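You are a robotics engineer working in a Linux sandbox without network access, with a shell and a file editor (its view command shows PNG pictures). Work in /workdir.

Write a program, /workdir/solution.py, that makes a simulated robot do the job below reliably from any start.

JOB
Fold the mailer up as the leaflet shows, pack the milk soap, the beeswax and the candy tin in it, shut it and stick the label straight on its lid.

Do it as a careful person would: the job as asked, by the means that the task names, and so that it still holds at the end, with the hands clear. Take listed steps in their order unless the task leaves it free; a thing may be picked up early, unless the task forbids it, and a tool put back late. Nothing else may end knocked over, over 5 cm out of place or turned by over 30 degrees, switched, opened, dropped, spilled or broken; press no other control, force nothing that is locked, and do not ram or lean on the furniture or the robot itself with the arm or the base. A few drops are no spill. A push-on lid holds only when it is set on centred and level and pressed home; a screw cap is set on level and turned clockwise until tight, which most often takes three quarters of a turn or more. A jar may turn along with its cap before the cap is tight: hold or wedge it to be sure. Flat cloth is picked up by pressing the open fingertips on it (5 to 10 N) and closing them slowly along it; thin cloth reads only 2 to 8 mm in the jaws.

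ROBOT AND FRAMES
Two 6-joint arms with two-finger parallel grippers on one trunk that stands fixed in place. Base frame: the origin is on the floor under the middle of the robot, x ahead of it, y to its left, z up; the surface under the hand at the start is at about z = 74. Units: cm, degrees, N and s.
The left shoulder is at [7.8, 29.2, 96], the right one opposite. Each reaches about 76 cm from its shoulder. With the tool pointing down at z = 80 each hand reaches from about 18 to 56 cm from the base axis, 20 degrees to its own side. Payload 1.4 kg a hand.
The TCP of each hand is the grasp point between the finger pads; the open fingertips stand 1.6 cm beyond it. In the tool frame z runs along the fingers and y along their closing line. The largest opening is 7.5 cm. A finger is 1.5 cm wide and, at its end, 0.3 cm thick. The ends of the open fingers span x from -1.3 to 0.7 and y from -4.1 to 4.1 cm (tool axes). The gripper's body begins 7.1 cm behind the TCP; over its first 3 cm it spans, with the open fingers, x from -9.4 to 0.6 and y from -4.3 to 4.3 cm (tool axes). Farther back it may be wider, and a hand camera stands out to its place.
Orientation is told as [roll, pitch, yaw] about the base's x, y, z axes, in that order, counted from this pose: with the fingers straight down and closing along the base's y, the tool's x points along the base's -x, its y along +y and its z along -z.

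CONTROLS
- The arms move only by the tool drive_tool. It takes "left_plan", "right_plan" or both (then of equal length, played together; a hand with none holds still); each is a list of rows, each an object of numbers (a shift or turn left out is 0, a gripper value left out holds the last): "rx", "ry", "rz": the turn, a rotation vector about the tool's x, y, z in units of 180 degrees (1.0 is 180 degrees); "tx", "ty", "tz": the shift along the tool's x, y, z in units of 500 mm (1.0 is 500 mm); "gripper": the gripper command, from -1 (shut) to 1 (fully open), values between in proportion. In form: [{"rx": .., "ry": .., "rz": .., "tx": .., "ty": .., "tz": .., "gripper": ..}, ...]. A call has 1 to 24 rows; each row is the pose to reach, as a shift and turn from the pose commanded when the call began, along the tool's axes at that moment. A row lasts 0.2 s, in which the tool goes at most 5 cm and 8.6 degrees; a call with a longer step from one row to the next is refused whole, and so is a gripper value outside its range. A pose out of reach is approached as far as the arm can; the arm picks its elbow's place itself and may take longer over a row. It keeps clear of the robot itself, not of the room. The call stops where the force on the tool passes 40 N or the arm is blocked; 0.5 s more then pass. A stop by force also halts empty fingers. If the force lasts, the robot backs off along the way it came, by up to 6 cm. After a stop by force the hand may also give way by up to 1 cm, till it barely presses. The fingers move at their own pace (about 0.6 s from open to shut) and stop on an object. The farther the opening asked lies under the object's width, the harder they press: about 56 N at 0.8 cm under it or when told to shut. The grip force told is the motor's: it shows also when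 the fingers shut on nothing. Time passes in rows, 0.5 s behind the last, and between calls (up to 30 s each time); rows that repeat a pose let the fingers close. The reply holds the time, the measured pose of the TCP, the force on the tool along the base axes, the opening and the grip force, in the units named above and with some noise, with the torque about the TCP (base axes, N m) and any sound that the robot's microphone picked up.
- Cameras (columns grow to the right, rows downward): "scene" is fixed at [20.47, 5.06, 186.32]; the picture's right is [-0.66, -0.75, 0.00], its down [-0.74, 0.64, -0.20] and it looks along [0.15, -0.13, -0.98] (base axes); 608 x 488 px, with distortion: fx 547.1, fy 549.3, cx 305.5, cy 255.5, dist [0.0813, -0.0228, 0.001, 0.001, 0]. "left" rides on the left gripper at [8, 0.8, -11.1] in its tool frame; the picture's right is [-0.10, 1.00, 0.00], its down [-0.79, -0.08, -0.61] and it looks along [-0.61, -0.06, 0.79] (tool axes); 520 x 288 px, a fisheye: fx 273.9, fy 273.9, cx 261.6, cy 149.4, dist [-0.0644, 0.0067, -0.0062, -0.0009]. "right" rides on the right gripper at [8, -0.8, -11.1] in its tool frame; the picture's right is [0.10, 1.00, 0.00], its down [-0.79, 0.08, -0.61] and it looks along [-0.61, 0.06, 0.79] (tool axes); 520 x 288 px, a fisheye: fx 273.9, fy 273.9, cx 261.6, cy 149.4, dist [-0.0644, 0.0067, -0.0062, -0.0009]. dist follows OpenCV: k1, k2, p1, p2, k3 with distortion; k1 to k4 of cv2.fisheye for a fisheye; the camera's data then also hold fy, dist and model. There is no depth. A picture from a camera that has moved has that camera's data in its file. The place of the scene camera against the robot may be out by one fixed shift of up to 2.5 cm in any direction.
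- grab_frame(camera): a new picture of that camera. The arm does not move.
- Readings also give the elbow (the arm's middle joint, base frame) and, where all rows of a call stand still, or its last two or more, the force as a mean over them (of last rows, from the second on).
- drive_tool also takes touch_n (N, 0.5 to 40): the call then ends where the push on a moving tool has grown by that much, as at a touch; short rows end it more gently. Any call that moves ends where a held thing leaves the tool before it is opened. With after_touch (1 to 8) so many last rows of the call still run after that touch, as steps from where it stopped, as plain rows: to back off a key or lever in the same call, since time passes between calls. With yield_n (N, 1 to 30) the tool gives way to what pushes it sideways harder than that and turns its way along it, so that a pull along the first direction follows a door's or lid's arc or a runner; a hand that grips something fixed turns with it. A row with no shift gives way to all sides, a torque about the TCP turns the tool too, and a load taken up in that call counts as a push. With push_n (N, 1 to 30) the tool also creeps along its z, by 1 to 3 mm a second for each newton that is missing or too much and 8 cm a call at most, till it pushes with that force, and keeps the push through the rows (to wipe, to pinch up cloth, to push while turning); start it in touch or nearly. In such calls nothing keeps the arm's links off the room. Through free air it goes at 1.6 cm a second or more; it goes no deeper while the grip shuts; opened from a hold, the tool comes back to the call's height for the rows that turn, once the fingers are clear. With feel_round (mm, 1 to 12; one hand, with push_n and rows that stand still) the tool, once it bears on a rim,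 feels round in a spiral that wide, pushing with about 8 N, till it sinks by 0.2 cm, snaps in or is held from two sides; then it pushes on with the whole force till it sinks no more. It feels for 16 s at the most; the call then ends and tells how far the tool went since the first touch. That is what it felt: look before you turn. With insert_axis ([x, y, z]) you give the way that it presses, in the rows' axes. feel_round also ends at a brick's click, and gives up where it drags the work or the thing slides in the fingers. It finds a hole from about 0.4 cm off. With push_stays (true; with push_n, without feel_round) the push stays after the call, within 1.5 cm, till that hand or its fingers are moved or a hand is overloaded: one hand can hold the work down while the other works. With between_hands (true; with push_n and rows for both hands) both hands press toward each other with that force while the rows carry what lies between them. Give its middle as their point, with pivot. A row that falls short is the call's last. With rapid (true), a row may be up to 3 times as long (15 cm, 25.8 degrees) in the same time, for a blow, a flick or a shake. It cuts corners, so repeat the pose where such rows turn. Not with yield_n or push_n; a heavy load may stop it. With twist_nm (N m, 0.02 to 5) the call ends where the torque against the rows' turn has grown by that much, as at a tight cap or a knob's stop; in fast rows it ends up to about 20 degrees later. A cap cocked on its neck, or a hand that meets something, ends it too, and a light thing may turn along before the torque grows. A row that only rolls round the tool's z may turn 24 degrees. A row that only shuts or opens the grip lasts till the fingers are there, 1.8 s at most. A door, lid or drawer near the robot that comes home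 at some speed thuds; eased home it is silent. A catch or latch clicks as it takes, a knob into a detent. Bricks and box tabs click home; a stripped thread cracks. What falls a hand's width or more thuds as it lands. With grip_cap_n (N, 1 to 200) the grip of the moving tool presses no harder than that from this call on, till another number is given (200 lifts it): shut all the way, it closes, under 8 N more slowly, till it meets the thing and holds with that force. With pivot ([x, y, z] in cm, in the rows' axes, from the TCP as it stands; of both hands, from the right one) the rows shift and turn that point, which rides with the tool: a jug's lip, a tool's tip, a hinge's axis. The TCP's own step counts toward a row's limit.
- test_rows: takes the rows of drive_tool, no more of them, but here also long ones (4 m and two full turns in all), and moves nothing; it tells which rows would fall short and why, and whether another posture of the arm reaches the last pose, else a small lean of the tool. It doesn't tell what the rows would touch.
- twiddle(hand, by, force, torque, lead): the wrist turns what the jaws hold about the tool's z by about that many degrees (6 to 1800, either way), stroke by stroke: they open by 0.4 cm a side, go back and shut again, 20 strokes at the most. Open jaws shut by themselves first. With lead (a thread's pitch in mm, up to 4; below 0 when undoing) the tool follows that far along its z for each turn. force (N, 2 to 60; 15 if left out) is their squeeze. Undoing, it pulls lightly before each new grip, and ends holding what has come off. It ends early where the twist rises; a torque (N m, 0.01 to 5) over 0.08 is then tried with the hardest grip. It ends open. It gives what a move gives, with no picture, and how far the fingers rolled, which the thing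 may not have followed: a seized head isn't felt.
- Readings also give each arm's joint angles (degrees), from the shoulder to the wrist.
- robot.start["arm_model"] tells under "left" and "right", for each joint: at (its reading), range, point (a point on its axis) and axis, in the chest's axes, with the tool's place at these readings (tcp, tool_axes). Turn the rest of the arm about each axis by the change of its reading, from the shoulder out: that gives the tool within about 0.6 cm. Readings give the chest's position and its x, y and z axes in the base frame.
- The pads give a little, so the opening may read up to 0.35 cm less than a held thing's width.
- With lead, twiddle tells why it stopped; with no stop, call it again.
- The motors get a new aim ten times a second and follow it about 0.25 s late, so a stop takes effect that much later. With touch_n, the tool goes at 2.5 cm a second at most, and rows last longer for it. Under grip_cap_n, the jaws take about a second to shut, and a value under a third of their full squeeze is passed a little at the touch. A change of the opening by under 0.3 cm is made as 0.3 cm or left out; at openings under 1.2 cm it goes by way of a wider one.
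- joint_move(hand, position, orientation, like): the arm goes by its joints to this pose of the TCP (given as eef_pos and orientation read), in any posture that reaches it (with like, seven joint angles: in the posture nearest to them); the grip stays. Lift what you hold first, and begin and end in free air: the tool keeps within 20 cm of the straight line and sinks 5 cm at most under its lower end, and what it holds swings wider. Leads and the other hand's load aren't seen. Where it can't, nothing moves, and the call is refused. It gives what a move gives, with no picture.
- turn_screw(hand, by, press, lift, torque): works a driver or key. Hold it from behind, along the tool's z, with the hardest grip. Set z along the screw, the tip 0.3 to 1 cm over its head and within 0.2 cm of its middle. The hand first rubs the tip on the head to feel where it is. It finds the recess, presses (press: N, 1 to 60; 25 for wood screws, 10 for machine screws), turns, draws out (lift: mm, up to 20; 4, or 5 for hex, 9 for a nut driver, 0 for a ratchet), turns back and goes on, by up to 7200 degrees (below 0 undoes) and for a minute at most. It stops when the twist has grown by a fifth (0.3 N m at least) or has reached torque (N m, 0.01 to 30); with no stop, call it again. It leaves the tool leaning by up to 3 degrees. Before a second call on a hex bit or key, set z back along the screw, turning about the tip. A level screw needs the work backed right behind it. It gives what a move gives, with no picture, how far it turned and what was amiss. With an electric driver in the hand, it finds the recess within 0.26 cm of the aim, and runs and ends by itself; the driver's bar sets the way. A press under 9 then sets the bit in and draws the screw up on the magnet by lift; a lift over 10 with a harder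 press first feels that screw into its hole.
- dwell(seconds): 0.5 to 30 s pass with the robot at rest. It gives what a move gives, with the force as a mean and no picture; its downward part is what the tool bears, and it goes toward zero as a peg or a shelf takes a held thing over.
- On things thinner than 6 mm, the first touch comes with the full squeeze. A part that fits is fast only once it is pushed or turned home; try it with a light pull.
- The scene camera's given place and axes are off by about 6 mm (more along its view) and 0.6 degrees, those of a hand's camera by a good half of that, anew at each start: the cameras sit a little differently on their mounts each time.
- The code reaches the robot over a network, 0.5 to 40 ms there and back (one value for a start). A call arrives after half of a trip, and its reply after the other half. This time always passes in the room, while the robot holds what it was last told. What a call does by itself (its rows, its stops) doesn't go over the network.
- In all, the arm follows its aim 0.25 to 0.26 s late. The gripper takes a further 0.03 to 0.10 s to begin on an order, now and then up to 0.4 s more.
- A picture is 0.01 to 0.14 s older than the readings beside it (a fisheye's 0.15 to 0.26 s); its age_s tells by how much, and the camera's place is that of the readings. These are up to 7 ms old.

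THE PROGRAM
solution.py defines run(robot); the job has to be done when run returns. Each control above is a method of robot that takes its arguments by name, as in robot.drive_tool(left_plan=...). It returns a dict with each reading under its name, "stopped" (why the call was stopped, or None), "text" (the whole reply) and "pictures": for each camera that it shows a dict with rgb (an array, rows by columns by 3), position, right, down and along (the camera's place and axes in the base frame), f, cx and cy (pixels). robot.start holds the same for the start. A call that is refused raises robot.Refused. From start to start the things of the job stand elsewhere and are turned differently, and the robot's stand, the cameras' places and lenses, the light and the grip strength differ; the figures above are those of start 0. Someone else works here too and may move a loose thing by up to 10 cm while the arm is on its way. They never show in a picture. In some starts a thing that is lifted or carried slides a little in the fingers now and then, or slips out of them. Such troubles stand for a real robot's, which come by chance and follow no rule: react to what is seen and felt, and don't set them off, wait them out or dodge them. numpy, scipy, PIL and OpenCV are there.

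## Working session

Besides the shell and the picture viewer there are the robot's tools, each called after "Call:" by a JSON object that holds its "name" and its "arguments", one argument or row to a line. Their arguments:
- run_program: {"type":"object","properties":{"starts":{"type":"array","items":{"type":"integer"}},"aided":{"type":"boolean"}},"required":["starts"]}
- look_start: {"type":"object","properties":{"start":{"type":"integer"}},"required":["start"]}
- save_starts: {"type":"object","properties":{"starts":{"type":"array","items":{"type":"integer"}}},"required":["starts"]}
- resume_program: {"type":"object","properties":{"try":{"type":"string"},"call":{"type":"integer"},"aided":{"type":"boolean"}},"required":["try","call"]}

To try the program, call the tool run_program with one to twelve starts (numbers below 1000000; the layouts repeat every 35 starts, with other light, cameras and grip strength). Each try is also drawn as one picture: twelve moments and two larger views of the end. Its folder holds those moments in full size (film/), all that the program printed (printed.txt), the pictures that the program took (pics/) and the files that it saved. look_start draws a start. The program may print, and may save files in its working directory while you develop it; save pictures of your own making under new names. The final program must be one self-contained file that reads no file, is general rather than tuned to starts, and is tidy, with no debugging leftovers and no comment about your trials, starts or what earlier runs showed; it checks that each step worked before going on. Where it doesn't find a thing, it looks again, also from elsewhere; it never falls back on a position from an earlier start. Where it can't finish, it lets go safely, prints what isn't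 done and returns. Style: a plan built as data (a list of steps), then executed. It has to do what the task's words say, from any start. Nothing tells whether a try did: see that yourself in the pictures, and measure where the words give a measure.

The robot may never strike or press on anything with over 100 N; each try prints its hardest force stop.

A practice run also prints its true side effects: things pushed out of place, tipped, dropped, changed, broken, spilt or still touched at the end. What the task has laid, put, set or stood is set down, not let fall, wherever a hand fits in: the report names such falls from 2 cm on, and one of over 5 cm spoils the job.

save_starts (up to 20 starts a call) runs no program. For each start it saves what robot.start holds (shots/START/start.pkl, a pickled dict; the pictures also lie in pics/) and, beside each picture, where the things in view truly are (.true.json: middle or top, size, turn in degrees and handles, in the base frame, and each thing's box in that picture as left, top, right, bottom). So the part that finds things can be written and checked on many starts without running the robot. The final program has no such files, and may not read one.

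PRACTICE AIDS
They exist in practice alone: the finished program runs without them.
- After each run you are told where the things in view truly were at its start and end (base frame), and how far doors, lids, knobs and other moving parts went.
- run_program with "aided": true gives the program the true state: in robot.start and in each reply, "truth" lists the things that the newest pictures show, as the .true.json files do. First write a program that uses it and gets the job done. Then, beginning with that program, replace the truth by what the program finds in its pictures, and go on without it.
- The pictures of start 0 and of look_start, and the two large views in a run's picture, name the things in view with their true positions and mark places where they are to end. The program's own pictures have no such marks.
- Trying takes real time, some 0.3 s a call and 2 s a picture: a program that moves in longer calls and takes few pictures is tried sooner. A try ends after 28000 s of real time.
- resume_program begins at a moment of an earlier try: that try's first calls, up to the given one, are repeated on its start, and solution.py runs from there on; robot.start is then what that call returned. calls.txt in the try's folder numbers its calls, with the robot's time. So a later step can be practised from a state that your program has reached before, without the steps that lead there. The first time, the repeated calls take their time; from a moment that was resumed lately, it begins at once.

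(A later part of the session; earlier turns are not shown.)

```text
 410 #228 END M[25.1 -2.2 14. ] t0  milk soap inM [37.  46.4  1. ] yaw 13 tilt 0 beeswax inM [20.  51.   0.8] yaw 27 tilt 0 candy tin inM [39.8 35.1  0.9] yaw 55 tilt 0 label inM [  3.8 -42.4   7.5] yaw -16 tilt 0

start 2: the program ran to its end; ended at 787 s after 397 calls; force stops 0; side effects: none; picture: runs/046_start2/film.png
truly, at the start (base frame, cm): mailer middle [38.2, 9.4, 74.1], turned -90.0 degrees; milk soap middle [57.4, 47.5, 75.0], turned 2.0 degrees; mailer inside top [38.6, 9.4, 74.3], turned -90.0 degrees; beeswax middle [51.8, 34.0, 74.8], turned -124.0 degrees; candy tin middle [60.3, 29.4, 74.9], turned -157.0 degrees; label middle [59.2, -28.2, 81.5], turned -94.0 degrees; mailer right front ear middle [29.4, -2.0, 74.1], turned to -0.0 degrees (shut 90.0, open 0.0); mailer front wall middle [29.4, 9.5, 74.1], turned to 0.0 degrees (shut 90.0, open 0.0); mailer right outer wall middle [38.1, -3.2, 74.1], turned to -0.0 degrees (shut 90.0, open 0.0); mailer right wall top middle [38.1, -6.7, 74.1], turned to 0.0 degrees (shut 90.0, open 0.0); mailer right inner wall middle [38.1, -10.3, 74.1], turned to 0.0 degrees (shut 90.0, open 0.0); mailer left front ear middle [29.5, 21.0, 74.1], turned to -0.0 degrees (shut 90.0, open 0.0); mailer right back ear middle [46.9, -2.1, 74.1], turned to 0.0 degrees (shut 90.0, open 0.0); mailer left inner wall middle [38.4, 29.2, 74.1], turned to 0.0 degrees (shut 90.0, open 0.0); mailer left wall top middle [38.3, 25.6, 74.1], turned to 0.0 degrees (shut 90.0, open 0.0); mailer left outer wall middle [38.3, 22.0, 74.1], turned to -0.0 degrees (shut 90.0, open 0.0)
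truly, at the end (base frame, cm): mailer middle [38.9, 11.4, 74.1], turned -76.0 degrees; milk soap middle [57.4, 47.5, 75.0], turned 2.0 degrees; mailer inside top [39.3, 11.5, 74.3], turned -76.0 degrees; beeswax middle [51.5, 61.3, 74.8], turned -147.0 degrees; candy tin middle [41.0, 61.2, 74.9], turned -117.0 degrees; label middle [59.2, -28.2, 81.5], turned -94.0 degrees; mailer left inner wall middle [34.2, 30.6, 74.2], turned to -0.0 degrees (shut 90.0, open 0.0); mailer left lid wing middle [42.9, 23.3, 86.1], turned to 0.1 degrees (shut 90.0, open 0.0); mailer left wall top middle [35.0, 27.2, 74.2], turned to 0.0 degrees (shut 90.0, open 0.0); mailer left front ear middle [30.0, 21.0, 77.2], turned to -12.2 degrees (shut 90.0, open 0.0); mailer left outer wall middle [35.9, 23.7, 74.2], turned to 0.1 degrees (shut 90.0, open 0.0); mailer left back ear middle [42.4, 24.1, 77.2], turned to -11.1 degrees (shut 90.0, open 0.0); mailer tuck flap middle [46.1, 13.2, 94.4], turned to -1.1 degrees (shut 90.0, open 0.0); mailer lid middle [45.4, 13.0, 86.1], turned to 0.3 degrees (shut 90.0, open 0.0)
truly, parts that move: mailer right front ear turns from 90 (shut) to 0 (open) degrees: -0 at the start, -27.9 to 170.3 on the way, 99.2 at the end; mailer front wall turns from 90 (shut) to 0 (open) degrees: 0 at the start, 0 to 146.9 on the way, 86.5 at the end; mailer right outer wall turns from 90 (shut) to 0 (open) degrees: -0 at the start, -0 to 90.6 on the way, 51.1 at the end; mailer right wall top turns from 90 (shut) to 0 (open) degrees: 0 at the start, 0 to 97.2 on the way, 51.6 at the end; mailer right inner wall turns from 90 (shut) to 0 (open) degrees: 0 at the start, 0 to 110.9 on the way, 56.5 at the end; mailer left front ear turns from 90 (shut) to 0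 (open) degrees: -0 at the start, -27.9 to -0 on the way, -12.2 at the end; mailer right back ear turns from 90 (shut) to 0 (open) degrees: 0 at the start, -25.9 to 148.2 on the way, 87.1 at the end; mailer left inner wall turns from 90 (shut) to 0 (open) degrees: 0 at the start, 0 to 0 on the way, -0 at the end
Trouble in "turn the blank across the table": stopped in row 7 (right hand): the arm was blocked (hand on something outside); the commanded pose is now the measured one
 142 #70 TROUBLE stopped in row 7 (right hand): the arm was blocked (hand on something outside); the commanded pose is now the measured one | M[34.8  7.6 50. ] t0 
Trouble in "fold the right ears in": the right front ear stands at only 0 degrees
 435 #206 TROUBLE the right front ear stands at only 0 degrees | M[39.3 11.1 12. ] t0 back 66 front 90 Lbe -11 Lfe -12 Rbe 83 Rfe 95
Trouble in "roll the right wall over the ears": the right outer stands at only 53 degrees
 572 #271 TROUBLE the right outer stands at only 53 degrees | M[39.4 11.5 14. ] t0 back 85 front 90 Lbe -11 Lfe -12 Rbe 87 Rfe 89 Ri 57 Ro 51 Rt 54
Trouble in "roll the right wall over the ears": the right outer stands at only 45 degrees
 623 #301 TROUBLE the right outer stands at only 45 degrees | M[39.1 11.4 14. ] t0 back 84 front 90 Lbe -11 Lfe -12 Rbe 87 Rfe 99 Ri 56 Ro 46 Rt 52
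Trouble in "roll the right wall over the ears": the right outer stands at only 51 degrees
 674 #331 TROUBLE the right outer stands at only 51 degrees | M[38.8 11.3 14. ] t0 back 85 front 90 Lbe -11 Lfe -12 Rbe 87 Rfe 99 Ri 56 Ro 51 Rt 52
Trouble in "roll the right wall over the ears": the right outer stands at only 47 degrees
 726 #361 TROUBLE the right outer stands at only 47 degrees | M[38.8 11.4 14. ] t0 back 85 front 90 Lbe -11 Lfe -12 Rbe 87 Rfe 99 Ri 56 Ro 47 Rt 52
Trouble in "roll the right wall over the ears": the right outer stands at only 53 degrees
 777 #391 TROUBLE the right outer stands at only 53 degrees | M[38.9 11.4 14. ] t0 back 85 front 90 Lbe -11 Lfe -12 Rbe 87 Rfe 99 Ri 56 Ro 51 Rt 52
Not done: roll the right wall over the ears; click the right wall home; place the mailer for its left side; fold the left ears in; stand the back wall upright; lift the left wall; roll the left wall over the ears; click the left wall home; place the box for closing; pack the milk soap; pack the beeswax; pack the candy tin; shut the lid with its wings and flap inside; stick the label on the lid; press the label down
 787 #397 END M[38.9 11.4 14. ] t0 back 85 front 86 Lbe -11 Lfe -12 Rbe 87 Rfe 99 Ri 56 Ro 51 Rt 52 milk soap inM [26.7 30.6  1. ] yaw -12 tilt 0 beeswax inM [24.3 45.4  0.8] yaw 19 tilt 0 candy tin inM [14.1 47.8  0.9] yaw 49 tilt 0 label inM [ 10.1 -43.3   7.5] yaw -18 tilt 0

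start 3: the program ran to its end; ended at 624 s after 364 calls; force stops 0; side effects: none; picture: runs/046_start3/film.png
truly, at the start (base frame, cm): mailer middle [45.0, 4.7, 74.1], turned -117.0 degrees; milk soap middle [45.6, 31.6, 75.0], turned -56.0 degrees; mailer inside top [45.3, 4.5, 74.3], turned -117.0 degrees; beeswax middle [64.5, 24.3, 74.8], turned -35.0 degrees; candy tin middle [49.3, 42.9, 74.9], turned 132.0 degrees; label middle [43.3, -34.2, 81.5], turned -103.0 degrees; mailer right front ear middle [32.0, -1.6, 74.1], turned to -0.0 degrees (shut 90.0, open 0.0); mailer right wall top middle [37.7, -9.8, 74.1], turned to 0.0 degrees (shut 90.0, open 0.0); mailer right outer wall middle [39.3, -6.6, 74.1], turned to -0.0 degrees (shut 90.0, open 0.0); mailer right inner wall middle [36.1, -12.9, 74.1], turned to 0.0 degrees (shut 90.0, open 0.0); mailer front wall middle [37.1, 8.7, 74.1], turned to 0.0 degrees (shut 90.0, open 0.0); mailer right back ear middle [47.6, -9.6, 74.1], turned to 0.0 degrees (shut 90.0, open 0.0); mailer back wall middle [52.9, 0.6, 74.1], turned to -0.0 degrees (shut 90.0, open 0.0); mailer left front ear middle [42.4, 18.9, 74.1], turned to -0.0 degrees (shut 90.0, open 0.0); mailer right lid wing middle [55.9, -12.8, 74.1], turned to 0.0 degrees (shut 90.0, open 0.0); mailer left outer wall middle [50.7, 15.9, 74.1], turned to -0.0 degrees (shut 90.0, open 0.0)
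truly, at the end (base frame, cm): mailer middle [34.2, 16.9, 74.2], turned -95.0 degrees; milk soap middle [45.8, 56.2, 75.0], turned 33.0 degrees; mailer inside top [34.6, 16.8, 74.3], turned -95.0 degrees; beeswax middle [61.7, 56.3, 74.8], turned 26.0 degrees; candy tin middle [35.2, 51.5, 74.9], turned 147.0 degrees; label middle [43.3, -34.2, 81.5], turned -103.0 degrees; mailer left front ear middle [26.6, 29.1, 74.2], turned to 0.0 degrees (shut 90.0, open 0.0); mailer left inner wall middle [36.1, 36.5, 74.2], turned to 0.0 degrees (shut 90.0, open 0.0); mailer left wall top middle [35.7, 33.0, 74.2], turned to -0.0 degrees (shut 90.0, open 0.0); mailer left outer wall middle [35.4, 29.4, 74.2], turned to 0.0 degrees (shut 90.0, open 0.0); label feeder middle [47.0, -35.0, 77.7], turned -103.0 degrees; mailer front wall middle [25.4, 17.7, 74.1], turned to -0.0 degrees (shut 90.0, open 0.0); mailer left back ear middle [44.0, 27.5, 74.2], turned to 0.0 degrees (shut 90.0, open 0.0)
truly, parts that move: mailer right front ear turns from 90 (shut) to 0 (open) degrees: -0 at the start, -0 to -0 on the way, 0 at the end; mailer right wall top turns from 90 (shut) to 0 (open) degrees: 0 at the start, 0 to 0 on the way, 0 at the end; mailer right outer wall turns from 90 (shut) to 0 (open) degrees: -0 at the start, -0 to -0 on the way, -0 at the end; mailer right inner wall turns from 90 (shut) to 0 (open) degrees: 0 at the start, 0 to 0 on the way, -0 at the end; mailer front wall turns from 90 (shut) to 0 (open) degrees: 0 at the start, 0 to 0 on the way, -0 at the end; mailer right back ear turns from 90 (shut) to 0 (open) degrees: 0 at the start, 0 to 0 on the way, -0 at the end; mailer back wall turns from 90 (shut) to 0 (open) degrees: -0 at the start, -0 to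 -0 on the way, -0 at the end; mailer left front ear turns from 90 (shut) to 0 (open) degrees: -0 at the start, -0 to -0 on the way, 0 at the end
Trouble in "turn the blank across the table": the mailer has moved
 214 #102 TROUBLE the mailer has moved | M[46.   7.3 24. ] t0 
Trouble in "calibrate the arms again": the blank has moved
 360 #181 TROUBLE the blank has moved | M[34.2 16.9 -5. ] t0 
Trouble in "calibrate the arms again": the blank has moved
 401 #209 TROUBLE the blank has moved | M[34.2 16.9 -5. ] t0 
Trouble in "calibrate the arms again": the blank has moved
 481 #263 TROUBLE the blank has moved | M[34.2 16.9 -5. ] t0 
Trouble in "calibrate the arms again": the blank has moved
 568 #323 TROUBLE the blank has moved | M[34.2 16.9 -5. ] t0 
Trouble in "calibrate the arms again": the blank has moved
 621 #360 TROUBLE the blank has moved | M[34.2 16.9 -5. ] t0 
Not done: calibrate the arms again; lift the front wall; lift the back wall; fold the back wall up; fold the front wall up; place the mailer for its right side; fold the right ears in; stand the back wall upright; lift the right wall; roll the right wall over the ears; click the right wall home; place the mailer for its left side; fold the left ears in; stand the back wall upright; lift the left wall; roll the left wall over the ears; click the left wall home; place the box for closing; pack the milk soap; pack the beeswax; pack the candy tin; shut the lid with its wings and flap inside; stick the label on the lid; press the label down
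 624 #364 END M[34.2 16.9 -5. ] t0  milk soap inM [ 8.1 40.2  1. ] yaw 38 tilt 0 beeswax inM [24.  41.6  0.8] yaw 31 tilt 0 candy tin inM [-2.  34.6  0.9] yaw -28 tilt 0 label inM [ 13.5 -50.1   7.5] yaw -8 tilt 0

start 4: the program ran to its end; ended at 1133 s after 587 calls; force stops 0; side effects: none; picture: runs/046_start4/film.png
truly, at the start (base frame, cm): mailer middle [38.6, -10.7, 74.1], turned 32.0 degrees; milk soap middle [49.5, 21.3, 75.0], turned 9.0 degrees; mailer inside top [38.4, -10.4, 74.3], turned 32.0 degrees; beeswax middle [26.1, 28.9, 74.8], turned 72.0 degrees; candy tin middle [55.2, 39.4, 74.9], turned 23.0 degrees; label middle [42.1, -41.4, 81.5], turned -87.0 degrees; mailer left outer wall middle [27.9, -17.4, 74.1], turned to -0.0 degrees (shut 90.0, open 0.0); mailer left back ear middle [24.2, -9.4, 74.1], turned to 0.0 degrees (shut 90.0, open 0.0); mailer back wall middle [33.9, -3.2, 74.1], turned to -0.0 degrees (shut 90.0, open 0.0); mailer left wall top middle [24.8, -19.3, 74.1], turned to 0.0 degrees (shut 90.0, open 0.0); mailer left front ear middle [33.4, -24.2, 74.1], turned to -0.0 degrees (shut 90.0, open 0.0); mailer left inner wall middle [21.8, -21.1, 74.1], turned to 0.0 degrees (shut 90.0, open 0.0); mailer front wall middle [43.3, -18.3, 74.1], turned to 0.0 degrees (shut 90.0, open 0.0); mailer left lid wing middle [20.3, -1.3, 74.1], turned to 0.0 degrees (shut 90.0, open 0.0); mailer lid middle [29.3, 4.3, 74.1], turned to -0.0 degrees (shut 90.0, open 0.0); mailer right back ear middle [43.7, 2.8, 74.1], turned to 0.0 degrees (shut 90.0, open 0.0)
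truly, at the end (base frame, cm): mailer middle [44.8, 8.2, 74.1], turned -74.0 degrees; milk soap middle [50.4, 57.2, 75.0], turned 31.0 degrees; mailer inside top [45.2, 8.3, 74.3], turned -74.0 degrees; beeswax middle [30.2, 57.1, 74.8], turned 48.0 degrees; candy tin middle [55.2, 39.4, 74.9], turned 23.0 degrees; label middle [42.1, -41.4, 81.5], turned -87.0 degrees; label feeder middle [45.9, -41.3, 77.7], turned -87.0 degrees; mailer left inner wall middle [39.4, 27.2, 74.2], turned to 0.0 degrees (shut 90.0, open 0.0); mailer left front ear middle [35.6, 17.5, 77.2], turned to -11.2 degrees (shut 90.0, open 0.0); mailer left wall top middle [40.3, 23.8, 74.2], turned to -0.0 degrees (shut 90.0, open 0.0); mailer left lid wing middle [48.7, 20.4, 86.1], turned to 0.1 degrees (shut 90.0, open 0.0); mailer left outer wall middle [41.3, 20.3, 74.2], turned to 0.0 degrees (shut 90.0, open 0.0); mailer left back ear middle [47.9, 21.0, 77.2], turned to -10.3 degrees (shut 90.0, open 0.0)
truly, parts that move: mailer left outer wall turns from 90 (shut) to 0 (open) degrees: -0 at the start, -0 to 0.5 on the way, 0 at the end; mailer left back ear turns from 90 (shut) to 0 (open) degrees: 0 at the start, -27.9 to 0.1 on the way, -10.3 at the end; mailer back wall turns from 90 (shut) to 0 (open) degrees: -0 at the start, -0 to 147.1 on the way, 83.3 at the end; mailer left wall top turns from 90 (shut) to 0 (open) degrees: 0 at the start, 0 to 0 on the way, -0 at the end; mailer left front ear turns from 90 (shut) to 0 (open) degrees: -0 at the start, -26.4 to 0.1 on the way, -11.2 at the end; mailer left inner wall turns from 90 (shut) to 0 (open) degrees: 0 at the start, 0 to 0 on the way, 0 at the end; mailer front wall turns from 90 (shut) to 0 (open) degrees: 0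 at the start, 0 to 146.1 on the way, 86.1 at the end; mailer left lid wing turns from 90 (shut) to 0 (open) degrees: 0 at the start, 0 to 0.1 on the way, 0.1 at the end
Trouble in "lift the right wall": the right outer stands at only 1 degrees
 694 #344 TROUBLE the right outer stands at only 1 degrees | M[45.1  6.2  6. ] t0 back 84 front 90 Lbe -10 Lfe -11 Rbe 82 Rfe 94
Trouble in "lift the right wall": the right outer stands at only 0 degrees
 749 #372 TROUBLE the right outer stands at only 0 degrees | M[45.3  6.7  8. ] t0 back 82 front 90 Lbe -10 Lfe -11 Rbe 82 Rfe 94
Trouble in "lift the right wall": the right outer stands at only -0 degrees
 804 #400 TROUBLE the right outer stands at only -0 degrees | M[45.4  7.3 10. ] t0 back 82 front 90 Lbe -10 Lfe -11 Rbe 82 Rfe 94
Trouble in "roll the right wall over the ears": the right outer stands at only 47 degrees
 886 #443 TROUBLE the right outer stands at only 47 degrees | M[44.9  7.1 10. ] t0 back 81 front 90 Lbe -10 Lfe -11 Rbe 83 Rfe 90 Ri 57 Ro 51 Rt 40
Trouble in "roll the right wall over the ears": the right outer stands at only 52 degrees
 943 #476 TROUBLE the right outer stands at only 52 degrees | M[44.7  7.1 10. ] t0 back 86 front 90 Lbe -10 Lfe -11 Rbe 91 Rfe 90 Ri 57 Ro 50 Rt 40
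Trouble in "roll the right wall over the ears": the right outer stands at only 31 degrees
1008 #515 TROUBLE the right outer stands at only 31 degrees | M[44.8  7.7 13. ] t0 back 84 front 90 Lbe -10 Lfe -11 Rbe 91 Rfe 94 Ri 57 Ro 43 Rt 40
Trouble in "roll the right wall over the ears": the right outer stands at only 28 degrees
1066 #548 TROUBLE the right outer stands at only 28 degrees | M[44.8  8.  15. ] t0 back 84 front 90 Lbe -10 Lfe -11 Rbe 91 Rfe 94 Ri 57 Ro 40 Rt 40
Trouble in "roll the right wall over the ears": the right outer stands at only 29 degrees
1123 #581 TROUBLE the right outer stands at only 29 degrees | M[44.8  8.2 16. ] t0 back 83 front 90 Lbe -10 Lfe -11 Rbe 91 Rfe 94 Ri 57 Ro 42 Rt 40
Not done: roll the right wall over the ears; click the right wall home; place the mailer for its left side; fold the left ears in; stand the back wall upright; lift the left wall; roll the left wall over the ears; click the left wall home; place the box for closing; pack the milk soap; pack the beeswax; pack the candy tin; shut the lid with its wings and flap inside; stick the label on the lid; press the label down
1133 #587 END M[44.8  8.2 16. ] t0 back 83 front 86 Lbe -10 Lfe -11 Rbe 91 Rfe 94 Ri 57 Ro 42 Rt 40 milk soap inM [18.9 45.6  1. ] yaw 15 tilt 0 beeswax inM [-0.6 51.   0.8] yaw 32 tilt 0 candy tin inM [18.6 27.1  0.9] yaw 7 tilt 0 label inM [-16.3 -46.9   7.5] yaw -13 tilt 0

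start 5: the program ran to its end; ended at 265 s after 143 calls; force stops 0; side effects: none; picture: runs/046_start5/film.png
truly, at the start (base frame, cm): mailer middle [32.5, 0.7, 74.1], turned -108.0 degrees; milk soap middle [27.0, 38.2, 75.0], turned -126.0 degrees; mailer inside top [32.9, 0.6, 74.3], turned -108.0 degrees; beeswax middle [37.3, 32.4, 74.8], turned 40.0 degrees; candy tin middle [37.9, 48.3, 74.9], turned 132.0 degrees; label middle [47.2, -26.6, 81.5], turned -87.0 degrees; mailer right outer wall middle [28.5, -11.2, 74.1], turned to -0.0 degrees (shut 90.0, open 0.0); mailer right front ear middle [20.6, -7.4, 74.1], turned to -0.0 degrees (shut 90.0, open 0.0); mailer front wall middle [24.1, 3.5, 74.1], turned to 0.0 degrees (shut 90.0, open 0.0); mailer right wall top middle [27.4, -14.6, 74.1], turned to 0.0 degrees (shut 90.0, open 0.0); mailer right back ear middle [37.2, -13.0, 74.1], turned to 0.0 degrees (shut 90.0, open 0.0); mailer back wall middle [41.0, -2.1, 74.1], turned to -0.0 degrees (shut 90.0, open 0.0); mailer right inner wall middle [26.3, -18.0, 74.1], turned to 0.0 degrees (shut 90.0, open 0.0); mailer left front ear middle [27.9, 14.4, 74.1], turned to -0.0 degrees (shut 90.0, open 0.0); mailer left outer wall middle [36.5, 12.7, 74.1], turned to -0.0 degrees (shut 90.0, open 0.0); mailer left inner wall middle [38.8, 19.4, 74.1], turned to 0.0 degrees (shut 90.0, open 0.0)
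truly, at the end (base frame, cm): mailer middle [32.5, 0.7, 74.1], turned -108.0 degrees; milk soap middle [29.9, 55.8, 75.0], turned -130.0 degrees; mailer inside top [32.9, 0.6, 74.3], turned -108.0 degrees; beeswax middle [39.7, 59.7, 74.8], turned 44.0 degrees; candy tin middle [51.4, 58.9, 74.9], turned 133.0 degrees; label middle [47.2, -26.6, 81.5], turned -87.0 degrees; mailer right inner wall middle [26.3, -18.0, 74.1], turned to 0.0 degrees (shut 90.0, open 0.0); mailer left inner wall middle [38.8, 19.4, 74.1], turned to 0.0 degrees (shut 90.0, open 0.0); mailer left front ear middle [27.9, 14.4, 74.1], turned to -0.0 degrees (shut 90.0, open 0.0); mailer right wall top middle [27.4, -14.6, 74.1], turned to 0.0 degrees (shut 90.0, open 0.0); label feeder middle [51.0, -26.4, 77.7], turned -87.0 degrees; mailer left wall top middle [37.7, 16.1, 74.1], turned to 0.0 degrees (shut 90.0, open 0.0); mailer left outer wall middle [36.5, 12.7, 74.1], turned to -0.0 degrees (shut 90.0, open 0.0); mailer right outer wall middle [28.5, -11.2, 74.1], turned to -0.0 degrees (shut 90.0, open 0.0); mailer right back ear middle [37.2, -13.0, 74.1], turned to 0.0 degrees (shut 90.0, open 0.0)
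truly, parts that move: mailer right outer wall turns from 90 (shut) to 0 (open) degrees: -0 at the start, -0 to -0 on the way, -0 at the end; mailer right front ear turns from 90 (shut) to 0 (open) degrees: -0 at the start, -0 to -0 on the way, -0 at the end; mailer front wall turns from 90 (shut) to 0 (open) degrees: 0 at the start, 0 to 0 on the way, 0 at the end; mailer right wall top turns from 90 (shut) to 0 (open) degrees: 0 at the start, 0 to 0 on the way, 0 at the end; mailer right back ear turns from 90 (shut) to 0 (open) degrees: 0 at the start, 0 to 0 on the way, 0 at the end; mailer back wall turns from 90 (shut) to 0 (open) degrees: -0 at the start, -0 to -0 on the way, -0 at the end; mailer right inner wall turns from 90 (shut) to 0 (open) degrees: 0 at the start, 0 to 0 on the way, 0 at the end; mailer left front ear turns from 90 (shut) to 0 (open) degrees: -0 at the start, -0 to -0 on the way, -0 at the end
arm would meet the robot's body; short by 0.6 cm and 1.0 degrees) | M[ 32.5   0.7 -18. ] t0 
Trouble in "turn the blank across the table": right hand out of reach, approached as far as the arm can: row 1 (row 1: the arm would meet the robot's body; short by 1.1 cm and 0.0 degrees)
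 164 #89 TROUBLE right hand out of reach, approached as far as the arm can: row 1 (row 1: the arm would meet the robot's body; short by 1.1 cm and 0.0 degrees) | M[ 32.5   0.7 -18. ] t0 
Trouble in "turn the blank across the table": right hand out of reach, approached as far as the arm can: row 1 (row 1: the arm would meet the robot's body; short by 1.2 cm and 0.0 degrees)
 193 #104 TROUBLE right hand out of reach, approached as far as the arm can: row 1 (row 1: the arm would meet the robot's body; short by 1.2 cm and 0.0 degrees) | M[ 32.5   0.7 -18. ] t0 
Trouble in "turn the blank across the table": right hand out of reach, approached as far as the arm can: row 1 (row 1: the arm would meet the robot's body; short by 1.2 cm and 0.0 degrees)
 221 #119 TROUBLE right hand out of reach, approached as far as the arm can: row 1 (row 1: the arm would meet the robot's body; short by 1.2 cm and 0.0 degrees) | M[ 32.5   0.7 -18. ] t0 
Trouble in "turn the blank across the table": right hand out of reach, approached as far as the arm can: row 1 (row 1: the arm would meet the robot's body; short by 1.1 cm and 0.0 degrees)
 250 #134 TROUBLE right hand out of reach, approached as far as the arm can: row 1 (row 1: the arm would meet the robot's body; short by 1.1 cm and 0.0 degrees) | M[ 32.5   0.7 -18. ] t0 
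Not done: turn the blank across the table; calibrate the arms again; lift the front wall; lift the back wall; fold the back wall up; fold the front wall up; place the mailer for its right side; fold the right ears in; stand the back wall upright; lift the right wall; roll the right wall over the ears; click the right wall home; place the mailer for its left side; fold the left ears in; stand the back wall upright; lift the left wall; roll the left wall over the ears; click the left wall home; place the box for closing; pack the milk soap; pack the beeswax; pack the candy tin; shut the lid with its wings and flap inside; stick the label on the lid; press the label down
 264 #143 END M[ 32.5   0.7 -18. ] t0  milk soap inM [-19.5  51.6   1. ] yaw 68 tilt 0 beeswax inM [-11.4  58.3   0.8] yaw 62 tilt 0 candy tin inM [-0.  61.2  0.9] yaw -29 tilt 0 label inM [ 22.4 -21.4   7.5] yaw 21 tilt 0

start 6: the program ran to its end; ended at 306 s after 144 calls; force stops 0; side effects: none; picture: runs/046_start6/film.png
truly, at the start (base frame, cm): mailer middle [36.1, 11.7, 74.1], turned -103.0 degrees; milk soap middle [30.9, 32.0, 75.0], turned 23.0 degrees; mailer inside top [36.5, 11.6, 74.3], turned -103.0 degrees; beeswax middle [35.1, 44.0, 74.8], turned -140.0 degrees; candy tin middle [55.5, 27.9, 74.9], turned 148.0 degrees; label middle [44.5, -33.4, 81.5], turned -91.0 degrees; mailer right front ear middle [25.1, 2.4, 74.1], turned to -0.0 degrees (shut 90.0, open 0.0); mailer right outer wall middle [33.4, -0.6, 74.1], turned to -0.0 degrees (shut 90.0, open 0.0); mailer right wall top middle [32.6, -4.1, 74.1], turned to 0.0 degrees (shut 90.0, open 0.0); mailer right inner wall middle [31.8, -7.6, 74.1], turned to 0.0 degrees (shut 90.0, open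 0.0); mailer left front ear middle [30.0, 24.8, 74.1], turned to -0.0 degrees (shut 90.0, open 0.0); mailer left outer wall middle [38.8, 24.0, 74.1], turned to -0.0 degrees (shut 90.0, open 0.0); mailer left wall top middle [39.6, 27.5, 74.1], turned to 0.0 degrees (shut 90.0, open 0.0); mailer front wall middle [27.5, 13.6, 74.1], turned to 0.0 degrees (shut 90.0, open 0.0); mailer right back ear middle [42.2, -1.4, 74.1], turned to 0.0 degrees (shut 90.0, open 0.0); mailer left inner wall middle [40.4, 30.9, 74.1], turned to 0.0 degrees (shut 90.0, open 0.0)
truly, at the end (base frame, cm): mailer middle [36.1, 11.7, 74.1], turned -103.0 degrees; milk soap middle [42.5, 52.4, 75.0], turned 33.0 degrees; mailer inside top [36.5, 11.6, 74.3], turned -103.0 degrees; beeswax middle [32.3, 52.2, 74.8], turned -140.0 degrees; candy tin middle [55.7, 52.5, 74.9], turned 170.0 degrees; label middle [44.5, -33.4, 81.5], turned -91.0 degrees; mailer left front ear middle [30.0, 24.8, 74.1], turned to -0.0 degrees (shut 90.0, open 0.0); mailer left inner wall middle [40.4, 30.9, 74.1], turned to 0.0 degrees (shut 90.0, open 0.0); mailer left wall top middle [39.6, 27.5, 74.1], turned to 0.0 degrees (shut 90.0, open 0.0); label feeder middle [48.3, -33.5, 77.7], turned -91.0 degrees; mailer left outer wall middle [38.8, 24.0, 74.1], turned to -0.0 degrees (shut 90.0, open 0.0); mailer front wall middle [27.5, 13.6, 74.1], turned to 0.0 degrees (shut 90.0, open 0.0); mailer left back ear middle [47.2, 21.0, 74.1], turned to 0.0 degrees (shut 90.0, open 0.0)
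truly, parts that move: mailer right front ear turns from 90 (shut) to 0 (open) degrees: -0 at the start, -0 to -0 on the way, -0 at the end; mailer right outer wall turns from 90 (shut) to 0 (open) degrees: -0 at the start, -0 to -0 on the way, -0 at the end; mailer right wall top turns from 90 (shut) to 0 (open) degrees: 0 at the start, 0 to 0 on the way, 0 at the end; mailer right inner wall turns from 90 (shut) to 0 (open) degrees: 0 at the start, 0 to 0 on the way, 0 at the end; mailer left front ear turns from 90 (shut) to 0 (open) degrees: -0 at the start, -0 to -0 on the way, -0 at the end; mailer left outer wall turns from 90 (shut) to 0 (open) degrees: -0 at the start, -0 to -0 on the way, -0 at the end; mailer left wall top turns from 90 (shut) to 0 (open) degrees: 0 at the start, 0 to 0 on the way, 0 at the end; mailer front wall turns from 90 (shut) to 0 (open) degrees: 0 at the start, 0 to 0 on the way, 0 at the end
he blank across the table": right hand out of reach, approached as far as the arm can: row 15 (row 15: the arm would meet the other arm; short by 2.4 cm and 3.0 degrees)
 223 #107 TROUBLE right hand out of reach, approached as far as the arm can: row 15 (row 15: the arm would meet the other arm; short by 2.4 cm and 3.0 degrees) | M[ 36.1  11.7 -13. ] t0 
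Backing off the left hand: left hand out of reach, approached as far as the arm can: row 1 (row 1: the arm would meet the other arm; short by 1.4 cm and 0.0 degrees)
Trouble in "turn the blank across the table": right hand out of reach, approached as far as the arm can: row 15 (row 15: the arm would meet the other arm; short by 2.3 cm and 3.0 degrees)
 256 #121 TROUBLE right hand out of reach, approached as far as the arm can: row 15 (row 15: the arm would meet the other arm; short by 2.3 cm and 3.0 degrees) | M[ 36.1  11.7 -13. ] t0 
Backing off the left hand: left hand out of reach, approached as far as the arm can: row 1 (row 1: the arm would meet the other arm; short by 1.7 cm and 1.0 degrees)
Trouble in "turn the blank across the table": right hand out of reach, approached as far as the arm can: row 15 (row 15: the arm would meet the other arm; short by 2.5 cm and 4.0 degrees)
 290 #135 TROUBLE right hand out of reach, approached as far as the arm can: row 15 (row 15: the arm would meet the other arm; short by 2.5 cm and 4.0 degrees) | M[ 36.1  11.7 -13. ] t0 
Backing off the left hand: left hand out of reach, approached as far as the arm can: row 3 (row 3: the arm would meet the other arm; short by 0.6 cm and 0.0 degrees)
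Not done: turn the blank across the table; calibrate the arms again; lift the front wall; lift the back wall; fold the back wall up; fold the front wall up; place the mailer for its right side; fold the right ears in; stand the back wall upright; lift the right wall; roll the right wall over the ears; click the right wall home; place the mailer for its left side; fold the left ears in; stand the back wall upright; lift the left wall; roll the left wall over the ears; click the left wall home; place the box for closing; pack the milk soap; pack the beeswax; pack the candy tin; shut the lid with its wings and flap inside; stick the label on the lid; press the label down
 306 #144 END M[ 36.1  11.7 -13. ] t0  milk soap inM [-2.9 41.1  1. ] yaw 46 tilt 0 beeswax inM [-12.8  38.6   0.8] yaw 53 tilt 0 candy tin inM [ 9.9 44.2  0.9] yaw 3 tilt 0 label inM [ 18.3 -42.1   7.5] yaw 12 tilt 0

start 7: the program ran to its end; ended at 641 s after 328 calls; force stops 0; side effects: none; picture: runs/046_start7/film.png
truly, at the start (base frame, cm): mailer middle [32.6, -16.4, 74.1], turned -74.0 degrees; milk soap middle [27.4, 38.8, 75.0], turned 65.0 degrees; mailer inside top [33.0, -16.3, 74.3], turned -74.0 degrees; beeswax middle [44.6, 17.9, 74.8], turned -10.0 degrees; candy tin middle [48.9, 36.4, 74.9], turned -165.0 degrees; label middle [57.2, -38.5, 81.5], turned -92.0 degrees; mailer left outer wall middle [29.2, -4.3, 74.1], turned to -0.0 degrees (shut 90.0, open 0.0); mailer left back ear middle [37.9, -3.0, 74.1], turned to 0.0 degrees (shut 90.0, open 0.0); mailer left wall top middle [28.2, -0.9, 74.1], turned to 0.0 degrees (shut 90.0, open 0.0); mailer back wall middle [41.2, -14.0, 74.1], turned to -0.0 degrees (shut 90.0, open 0.0); mailer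 left front ear middle [21.0, -7.8, 74.1], turned to -0.0 degrees (shut 90.0, open 0.0); mailer front wall middle [24.1, -18.9, 74.1], turned to 0.0 degrees (shut 90.0, open 0.0); mailer left inner wall middle [27.2, 2.5, 74.1], turned to 0.0 degrees (shut 90.0, open 0.0); mailer left lid wing middle [46.7, -1.4, 74.1], turned to 0.0 degrees (shut 90.0, open 0.0); mailer lid middle [49.6, -11.6, 74.1], turned to -0.0 degrees (shut 90.0, open 0.0); mailer right outer wall middle [36.1, -28.5, 74.1], turned to -0.0 degrees (shut 90.0, open 0.0)
truly, at the end (base frame, cm): mailer middle [44.3, 5.3, 74.1], turned -87.0 degrees; milk soap middle [27.4, 38.8, 75.0], turned 65.0 degrees; mailer inside top [44.7, 5.3, 74.3], turned -87.0 degrees; beeswax middle [45.4, 56.2, 74.8], turned 34.0 degrees; candy tin middle [48.9, 36.4, 74.9], turned -165.0 degrees; label middle [57.2, -38.5, 81.5], turned -92.0 degrees; mailer left inner wall middle [43.4, 25.0, 74.2], turned to -0.0 degrees (shut 90.0, open 0.0); mailer left front ear middle [37.6, 16.4, 77.3], turned to -12.4 degrees (shut 90.0, open 0.0); mailer left wall top middle [43.5, 21.4, 74.2], turned to -0.0 degrees (shut 90.0, open 0.0); mailer left lid wing middle [50.3, 16.2, 86.1], turned to 0.1 degrees (shut 90.0, open 0.0); mailer left outer wall middle [43.7, 17.9, 74.2], turned to 0.1 degrees (shut 90.0, open 0.0)
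truly, parts that move: mailer left outer wall turns from 90 (shut) to 0 (open) degrees: -0 at the start, -0 to 0.5 on the way, 0.1 at the end; mailer left back ear turns from 90 (shut) to 0 (open) degrees: 0 at the start, -27.9 to 0 on the way, -12.4 at the end; mailer left wall top turns from 90 (shut) to 0 (open) degrees: 0 at the start, 0 to 0 on the way, -0 at the end; mailer back wall turns from 90 (shut) to 0 (open) degrees: -0 at the start, -0 to 146.9 on the way, 85.6 at the end; mailer left front ear turns from 90 (shut) to 0 (open) degrees: -0 at the start, -27.9 to -0 on the way, -12.4 at the end; mailer front wall turns from 90 (shut) to 0 (open) degrees: 0 at the start, 0 to 147.1 on the way, 90 at the end; mailer left inner wall turns from 90 (shut) to 0 (open) degrees: 0 at the start, 0 to 0 on the way, -0 at the end; mailer left lid wing turns from 90 (shut) to 0 (open) degrees: 0 at the start, 0 to 0.1 on the way, 0.1 at the end
Trouble in "fold the right ears in": the right front ear stands at only 9 degrees
 388 #187 TROUBLE the right front ear stands at only 9 degrees | M[44.3  4.7  1. ] t0 back 66 front 90 Lbe -12 Lfe -12 Rbe 83 Rfe 94
Trouble in "click the right wall home": the right wall did not click
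 548 #265 TROUBLE the right wall did not click | M[44.3  5.3  2. ] t0 back 86 front 90 Lbe -12 Lfe -12 Rbe 90 Rfe 90 Ri 109 Ro 90 Rt 70
Trouble in "click the right wall home": the right wall did not click
 571 #280 TROUBLE the right wall did not click | M[44.3  5.3  2. ] t0 back 86 front 90 Lbe -12 Lfe -12 Rbe 90 Rfe 90 Ri 109 Ro 90 Rt 70
Trouble in "click the right wall home": the right wall did not click
 594 #295 TROUBLE the right wall did not click | M[44.3  5.3  2. ] t0 back 86 front 90 Lbe -12 Lfe -12 Rbe 90 Rfe 90 Ri 109 Ro 90 Rt 70
Trouble in "click the right wall home": the right wall did not click
 617 #310 TROUBLE the right wall did not click | M[44.3  5.3  2. ] t0 back 86 front 90 Lbe -12 Lfe -12 Rbe 90 Rfe 90 Ri 108 Ro 90 Rt 70
Trouble in "click the right wall home": the right wall did not click
 640 #325 TROUBLE the right wall did not click | M[44.3  5.3  3. ] t0 back 86 front 90 Lbe -12 Lfe -12 Rbe 90 Rfe 90 Ri 108 Ro 90 Rt 70
Not done: click the right wall home; place the mailer for its left side; fold the left ears in; stand the back wall upright; lift the left wall; roll the left wall over the ears; click the left wall home; place the box for closing; pack the milk soap; pack the beeswax; pack the candy tin; shut the lid with its wings and flap inside; stick the label on the lid; press the label down
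 641 #328 END M[44.3  5.3  3. ] t0 back 86 front 90 Lbe -12 Lfe -12 Rbe 90 Rfe 90 Ri 108 Ro 90 Rt 70 milk soap inM [-15.1  34.3   1. ] yaw 62 tilt 0 beeswax inM [ 3.8 50.8  0.8] yaw 31 tilt 0 candy tin inM [ 6.2 30.8  0.9] yaw 12 tilt 0 label inM [ 10.6 -44.4   7.5] yaw -5 tilt 0

start 8: the program ran to its end; ended at 1062 s after 534 calls; force stops 0; side effects: none; picture: runs/046_start8/film.png
truly, at the start (base frame, cm): mailer middle [43.0, 5.4, 74.1], turned -101.0 degrees; milk soap middle [57.7, 34.1, 75.0], turned -169.0 degrees; mailer inside top [43.3, 5.3, 74.3], turned -101.0 degrees; beeswax middle [46.0, 35.5, 74.8], turned 97.0 degrees; candy tin middle [34.0, 31.3, 74.9], turned 32.0 degrees; label middle [55.6, -36.0, 81.5], turned -79.0 degrees; mailer right front ear middle [32.2, -4.2, 74.1], turned to -0.0 degrees (shut 90.0, open 0.0); mailer right outer wall middle [40.6, -7.0, 74.1], turned to -0.0 degrees (shut 90.0, open 0.0); mailer right wall top middle [39.9, -10.5, 74.1], turned to 0.0 degrees (shut 90.0, open 0.0); mailer front wall middle [34.2, 7.1, 74.1], turned to 0.0 degrees (shut 90.0, open 0.0); mailer right inner wall middle [39.3, -13.9, 74.1], turned to 0.0 degrees (shut 90.0, open 0.0); mailer right back ear middle [49.4, -7.5, 74.1], turned to 0.0 degrees (shut 90.0, open 0.0); mailer left front ear middle [36.5, 18.4, 74.1], turned to -0.0 degrees (shut 90.0, open 0.0); mailer back wall middle [51.7, 3.8, 74.1], turned to -0.0 degrees (shut 90.0, open 0.0); mailer left outer wall middle [45.3, 17.8, 74.1], turned to -0.0 degrees (shut 90.0, open 0.0); mailer right lid wing middle [58.3, -8.3, 74.1], turned to 0.0 degrees (shut 90.0, open 0.0)
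truly, at the end (base frame, cm): mailer middle [44.2, 3.3, 74.1], turned -92.0 degrees; milk soap middle [57.5, 59.9, 75.0], turned -151.0 degrees; mailer inside top [44.6, 3.3, 74.3], turned -92.0 degrees; beeswax middle [45.5, 59.7, 74.8], turned -143.0 degrees; candy tin middle [33.0, 57.5, 74.9], turned 79.0 degrees; label middle [55.6, -36.0, 81.5], turned -79.0 degrees; mailer left inner wall middle [45.0, 23.0, 74.2], turned to -0.0 degrees (shut 90.0, open 0.0); mailer left wall top middle [44.9, 19.5, 74.2], turned to 0.0 degrees (shut 90.0, open 0.0)
truly, parts that move: mailer right front ear turns from 90 (shut) to 0 (open) degrees: -0 at the start, -22.9 to 167.5 on the way, 89.5 at the end; mailer right outer wall turns from 90 (shut) to 0 (open) degrees: -0 at the start, -0 to 90.6 on the way, 89.6 at the end; mailer right wall top turns from 90 (shut) to 0 (open) degrees: 0 at the start, 0 to 97.1 on the way, 89.1 at the end; mailer front wall turns from 90 (shut) to 0 (open) degrees: 0 at the start, 0 to 144.8 on the way, 90 at the end; mailer right inner wall turns from 90 (shut) to 0 (open) degrees: 0 at the start, 0 to 109.5 on the way, 90.3 at the end; mailer right back ear turns from 90 (shut) to 0 (open) degrees: 0 at the start, -25.2 to 152 on the way, 89.5 at the end; mailer left front ear turns from 90 (shut) to 0 (open) degrees: -0 at the start, -22.9 to 169.8 on the way, 100.4 at the end; mailer back wall turns from 90 (shut) to 0 (open) degrees: -0 at the start, -0 to 145.6 on the way, 87.9 at the end
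E the beeswax has moved | M[ 43.    5.4 -11. ] t0 
Trouble in "fold the right ears in": the right front ear stands at only -0 degrees
 583 #291 TROUBLE the right front ear stands at only -0 degrees | M[41.8 10.1  6. ] t0 back 64 front 90 Lbe -11 Lfe -9 Rbe 84 Rfe 93
Trouble in "roll the right wall over the ears": right hand out of reach, approached as far as the arm can: row 1 (row 1: the arm can't take that pose from this posture; short by 0.0 cm and 5.0 degrees)
 694 #345 TROUBLE right hand out of reach, approached as far as the arm can: row 1 (row 1: the arm can't take that pose from this posture; short by 0.0 cm and 5.0 degrees) | M[41.7 10.6  8. ] t0 back 85 front 91 Lbe -11 Lfe -9 Rbe 90 Rfe 90 Ri 110 Ro 90 Rt 69
Trouble in "fold the left ears in": the left back ear stands at only -7 degrees
 839 #420 TROUBLE the left back ear stands at only -7 degrees | M[43.8  3.6 -1. ] t0 back 88 front 90 Lbe 93 Lfe 91 Rbe 90 Rfe 90 Ri 90 Ro 90 Rt 89
Trouble in "fold the left ears in": the left back ear stands at only -6 degrees
 892 #447 TROUBLE the left back ear stands at only -6 degrees | M[44.1  3.5 -2. ] t0 back 88 front 90 Lbe 93 Lfe 96 Lw 61 Rbe 90 Rfe 90 Ri 90 Ro 90 Rt 89
Trouble in "fold the left ears in": the left back ear stands at only -4 degrees
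 945 #474 TROUBLE the left back ear stands at only -4 degrees | M[44.1  3.4 -2. ] t0 back 88 front 90 Lbe 93 Lfe 98 Lw 67 Rbe 90 Rfe 90 Ri 90 Ro 90 Rt 89
Trouble in "fold the left ears in": the left back ear stands at only -2 degrees
 998 #501 TROUBLE the left back ear stands at only -2 degrees | M[44.1  3.3 -3. ] t0 back 88 front 90 Lbe 93 Lfe 99 Lw 70 Rbe 90 Rfe 90 Ri 90 Ro 90 Rt 89
Trouble in "fold the left ears in": the left back ear stands at only -2 degrees
1051 #528 TROUBLE the left back ear stands at only -2 degrees | M[44.2  3.3 -2. ] t0 back 88 front 90 Lbe 93 Lfe 100 Lw 73 Rbe 90 Rfe 90 Ri 90 Ro 90 Rt 89
Not done: fold the left ears in; stand the back wall upright; lift the left wall; roll the left wall over the ears; click the left wall home; place the box for closing; pack the milk soap; pack the beeswax; pack the candy tin; shut the lid with its wings and flap inside; stick the label on the lid; press the label down
1062 #534 END M[44.2  3.3 -2. ] t0 back 88 front 90 Lbe 93 Lfe 100 Lw 73 Rbe 90 Rfe 90 Ri 90 Ro 90 Rt 89 milk soap inM [11.3 57.   1. ] yaw 31 tilt 0 beeswax inM [-0.7 56.4  0.8] yaw 39 tilt 0 candy tin inM [-13.1  53.8   0.9] yaw 81 tilt 0 label inM [ 12.8 -38.9   7.5] yaw 13 tilt 0

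start 9: the program ran to its end; ended at 943 s after 466 calls; force stops 0; side effects: none; picture: runs/046_start9/film.png
truly, at the start (base frame, cm): mailer middle [40.0, -8.6, 74.1], turned 52.0 degrees; milk soap middle [27.4, 26.8, 75.0], turned 85.0 degrees; mailer inside top [39.7, -8.4, 74.3], turned 52.0 degrees; beeswax middle [40.3, 38.2, 74.8], turned -150.0 degrees; candy tin middle [51.0, 29.6, 74.9], turned -146.0 degrees; label middle [54.8, -41.5, 81.5], turned -125.0 degrees; mailer back wall middle [33.0, -3.2, 74.1], turned to -0.0 degrees (shut 90.0, open 0.0); mailer left back ear middle [26.1, -12.4, 74.1], turned to 0.0 degrees (shut 90.0, open 0.0); mailer right lid wing middle [32.5, 10.6, 74.1], turned to 0.0 degrees (shut 90.0, open 0.0); mailer left outer wall middle [32.4, -18.6, 74.1], turned to -0.0 degrees (shut 90.0, open 0.0); mailer left wall top middle [30.2, -21.4, 74.1], turned to 0.0 degrees (shut 90.0, open 0.0); mailer left lid wing middle [19.6, -6.2, 74.1], turned to 0.0 degrees (shut 90.0, open 0.0); mailer lid middle [26.1, 2.2, 74.1], turned to -0.0 degrees (shut 90.0, open 0.0); mailer right back ear middle [40.1, 5.8, 74.1], turned to 0.0 degrees (shut 90.0, open 0.0); mailer front wall middle [47.1, -14.0, 74.1], turned to 0.0 degrees (shut 90.0, open 0.0); mailer left inner wall middle [28.0, -24.2, 74.1], turned to 0.0 degrees (shut 90.0, open 0.0)
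truly, at the end (base frame, cm): mailer middle [42.3, 11.8, 74.1], turned -80.0 degrees; milk soap middle [48.7, 52.4, 75.0], turned -153.0 degrees; mailer inside top [42.7, 11.9, 74.3], turned -80.0 degrees; beeswax middle [30.7, 52.5, 74.8], turned -139.0 degrees; candy tin middle [54.0, 44.5, 74.9], turned -122.0 degrees; label middle [54.8, -41.5, 81.5], turned -125.0 degrees; mailer left inner wall middle [39.0, 31.3, 74.2], turned to 0.0 degrees (shut 90.0, open 0.0); mailer left front ear middle [34.2, 22.1, 77.2], turned to -8.3 degrees (shut 90.0, open 0.0); mailer left wall top middle [39.6, 27.8, 74.2], turned to -0.0 degrees (shut 90.0, open 0.0); mailer left lid wing middle [47.7, 23.5, 86.0], turned to 0.1 degrees (shut 90.0, open 0.0); mailer left outer wall middle [40.2, 24.3, 74.2], turned to 0.2 degrees (shut 90.0, open 0.0); mailer left back ear middle [46.9, 24.2, 77.2], turned to -12.0 degrees (shut 90.0, open 0.0); label feeder middle [57.9, -43.7, 77.7], turned -125.0 degrees; mailer tuck flap middle [50.8, 13.3, 94.3], turned to -0.4 degrees (shut 90.0, open 0.0)
truly, parts that move: mailer back wall turns from 90 (shut) to 0 (open) degrees: -0 at the start, -0 to 146.4 on the way, 82.3 at the end; mailer left back ear turns from 90 (shut) to 0 (open) degrees: 0 at the start, -27.4 to 0 on the way, -12 at the end; mailer right lid wing turns from 90 (shut) to 0 (open) degrees: 0 at the start, -1.4 to 13.3 on the way, -1.4 at the end; mailer left outer wall turns from 90 (shut) to 0 (open) degrees: -0 at the start, -0 to 0.5 on the way, 0.2 at the end; mailer left wall top turns from 90 (shut) to 0 (open) degrees: 0 at the start, 0 to 0 on the way, -0 at the end; mailer left lid wing turns from 90 (shut) to 0 (open) degrees: 0 at the start, 0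 to 0.1 on the way, 0.1 at the end; mailer lid turns from 90 (shut) to 0 (open) degrees: -0 at the start, -4.2 to 9.9 on the way, -0.7 at the end; mailer right back ear turns from 90 (shut) to 0 (open) degrees: 0 at the start, -27.4 to 163.2 on the way, 93.5 at the end
Trouble in "fold the front wall up": the mailer has moved
 457 #216 TROUBLE the mailer has moved | M[36.  12.4 97. ] t0 back 130 front 18 Lbe -12 lid 3 Rbe -12
Trouble in "lift the right wall": the right outer stands at only 2 degrees
 603 #275 TROUBLE the right outer stands at only 2 degrees | M[42.2 11.3  9. ] t0 back 85 front 91 Lbe -12 Lfe -8 Rbe 83 Rfe 94
Trouble in "lift the right wall": the right outer stands at only 0 degrees
 652 #300 TROUBLE the right outer stands at only 0 degrees | M[42.2 11.7 10. ] t0 back 83 front 90 Lbe -12 Lfe -8 Rbe 83 Rfe 94
Trouble in "roll the right wall over the ears": the right outer stands at only 49 degrees
 728 #340 TROUBLE the right outer stands at only 49 degrees | M[42.3 11.7 11. ] t0 back 82 front 90 Lbe -12 Lfe -8 Rbe 83 Rfe 90 Ri 57 Ro 51 Rt 42
Trouble in "roll the right wall over the ears": the right outer stands at only 48 degrees
 780 #370 TROUBLE the right outer stands at only 48 degrees | M[42.4 11.7 10. ] t0 back 85 front 90 Lbe -12 Lfe -8 Rbe 87 Rfe 89 Ri 57 Ro 51 Rt 42
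Trouble in "roll the right wall over the ears": the right outer stands at only 45 degrees
 831 #400 TROUBLE the right outer stands at only 45 degrees | M[42.3 11.7 10. ] t0 back 82 front 90 Lbe -12 Lfe -8 Rbe 94 Rfe 95 Ri 57 Ro 49 Rt 42
Trouble in "roll the right wall over the ears": the right outer stands at only 44 degrees
 882 #430 TROUBLE the right outer stands at only 44 degrees | M[42.2 11.7 10. ] t0 back 81 front 90 Lbe -12 Lfe -8 Rbe 94 Rfe 95 Ri 57 Ro 46 Rt 42
Trouble in "roll the right wall over the ears": the right outer stands at only 49 degrees
 933 #460 TROUBLE the right outer stands at only 49 degrees | M[42.3 11.8 10. ] t0 back 82 front 90 Lbe -12 Lfe -8 Rbe 94 Rfe 95 Ri 57 Ro 45 Rt 42
Not done: roll the right wall over the ears; click the right wall home; place the mailer for its left side; fold the left ears in; stand the back wall upright; lift the left wall; roll the left wall over the ears; click the left wall home; place the box for closing; pack the milk soap; pack the beeswax; pack the candy tin; shut the lid with its wings and flap inside; stick the label on the lid; press the label down
 943 #466 END M[42.3 11.8 10. ] t0 back 82 front 85 Lbe -12 Lfe -8 Rbe 94 Rfe 95 Ri 57 Ro 45 Rt 42 milk soap inM [13.4 38.9  1. ] yaw 17 tilt 0 beeswax inM [-4.4 42.1  0.8] yaw 31 tilt 0 candy tin inM [17.2 30.2  0.9] yaw 48 tilt 0 label inM [  3.1 -54.7   7.5] yaw -45 tilt 0

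start 10: the program ran to its end; ended at 2846 s after 1674 calls; force stops 0; side effects: none; picture: runs/046_start10/film.png
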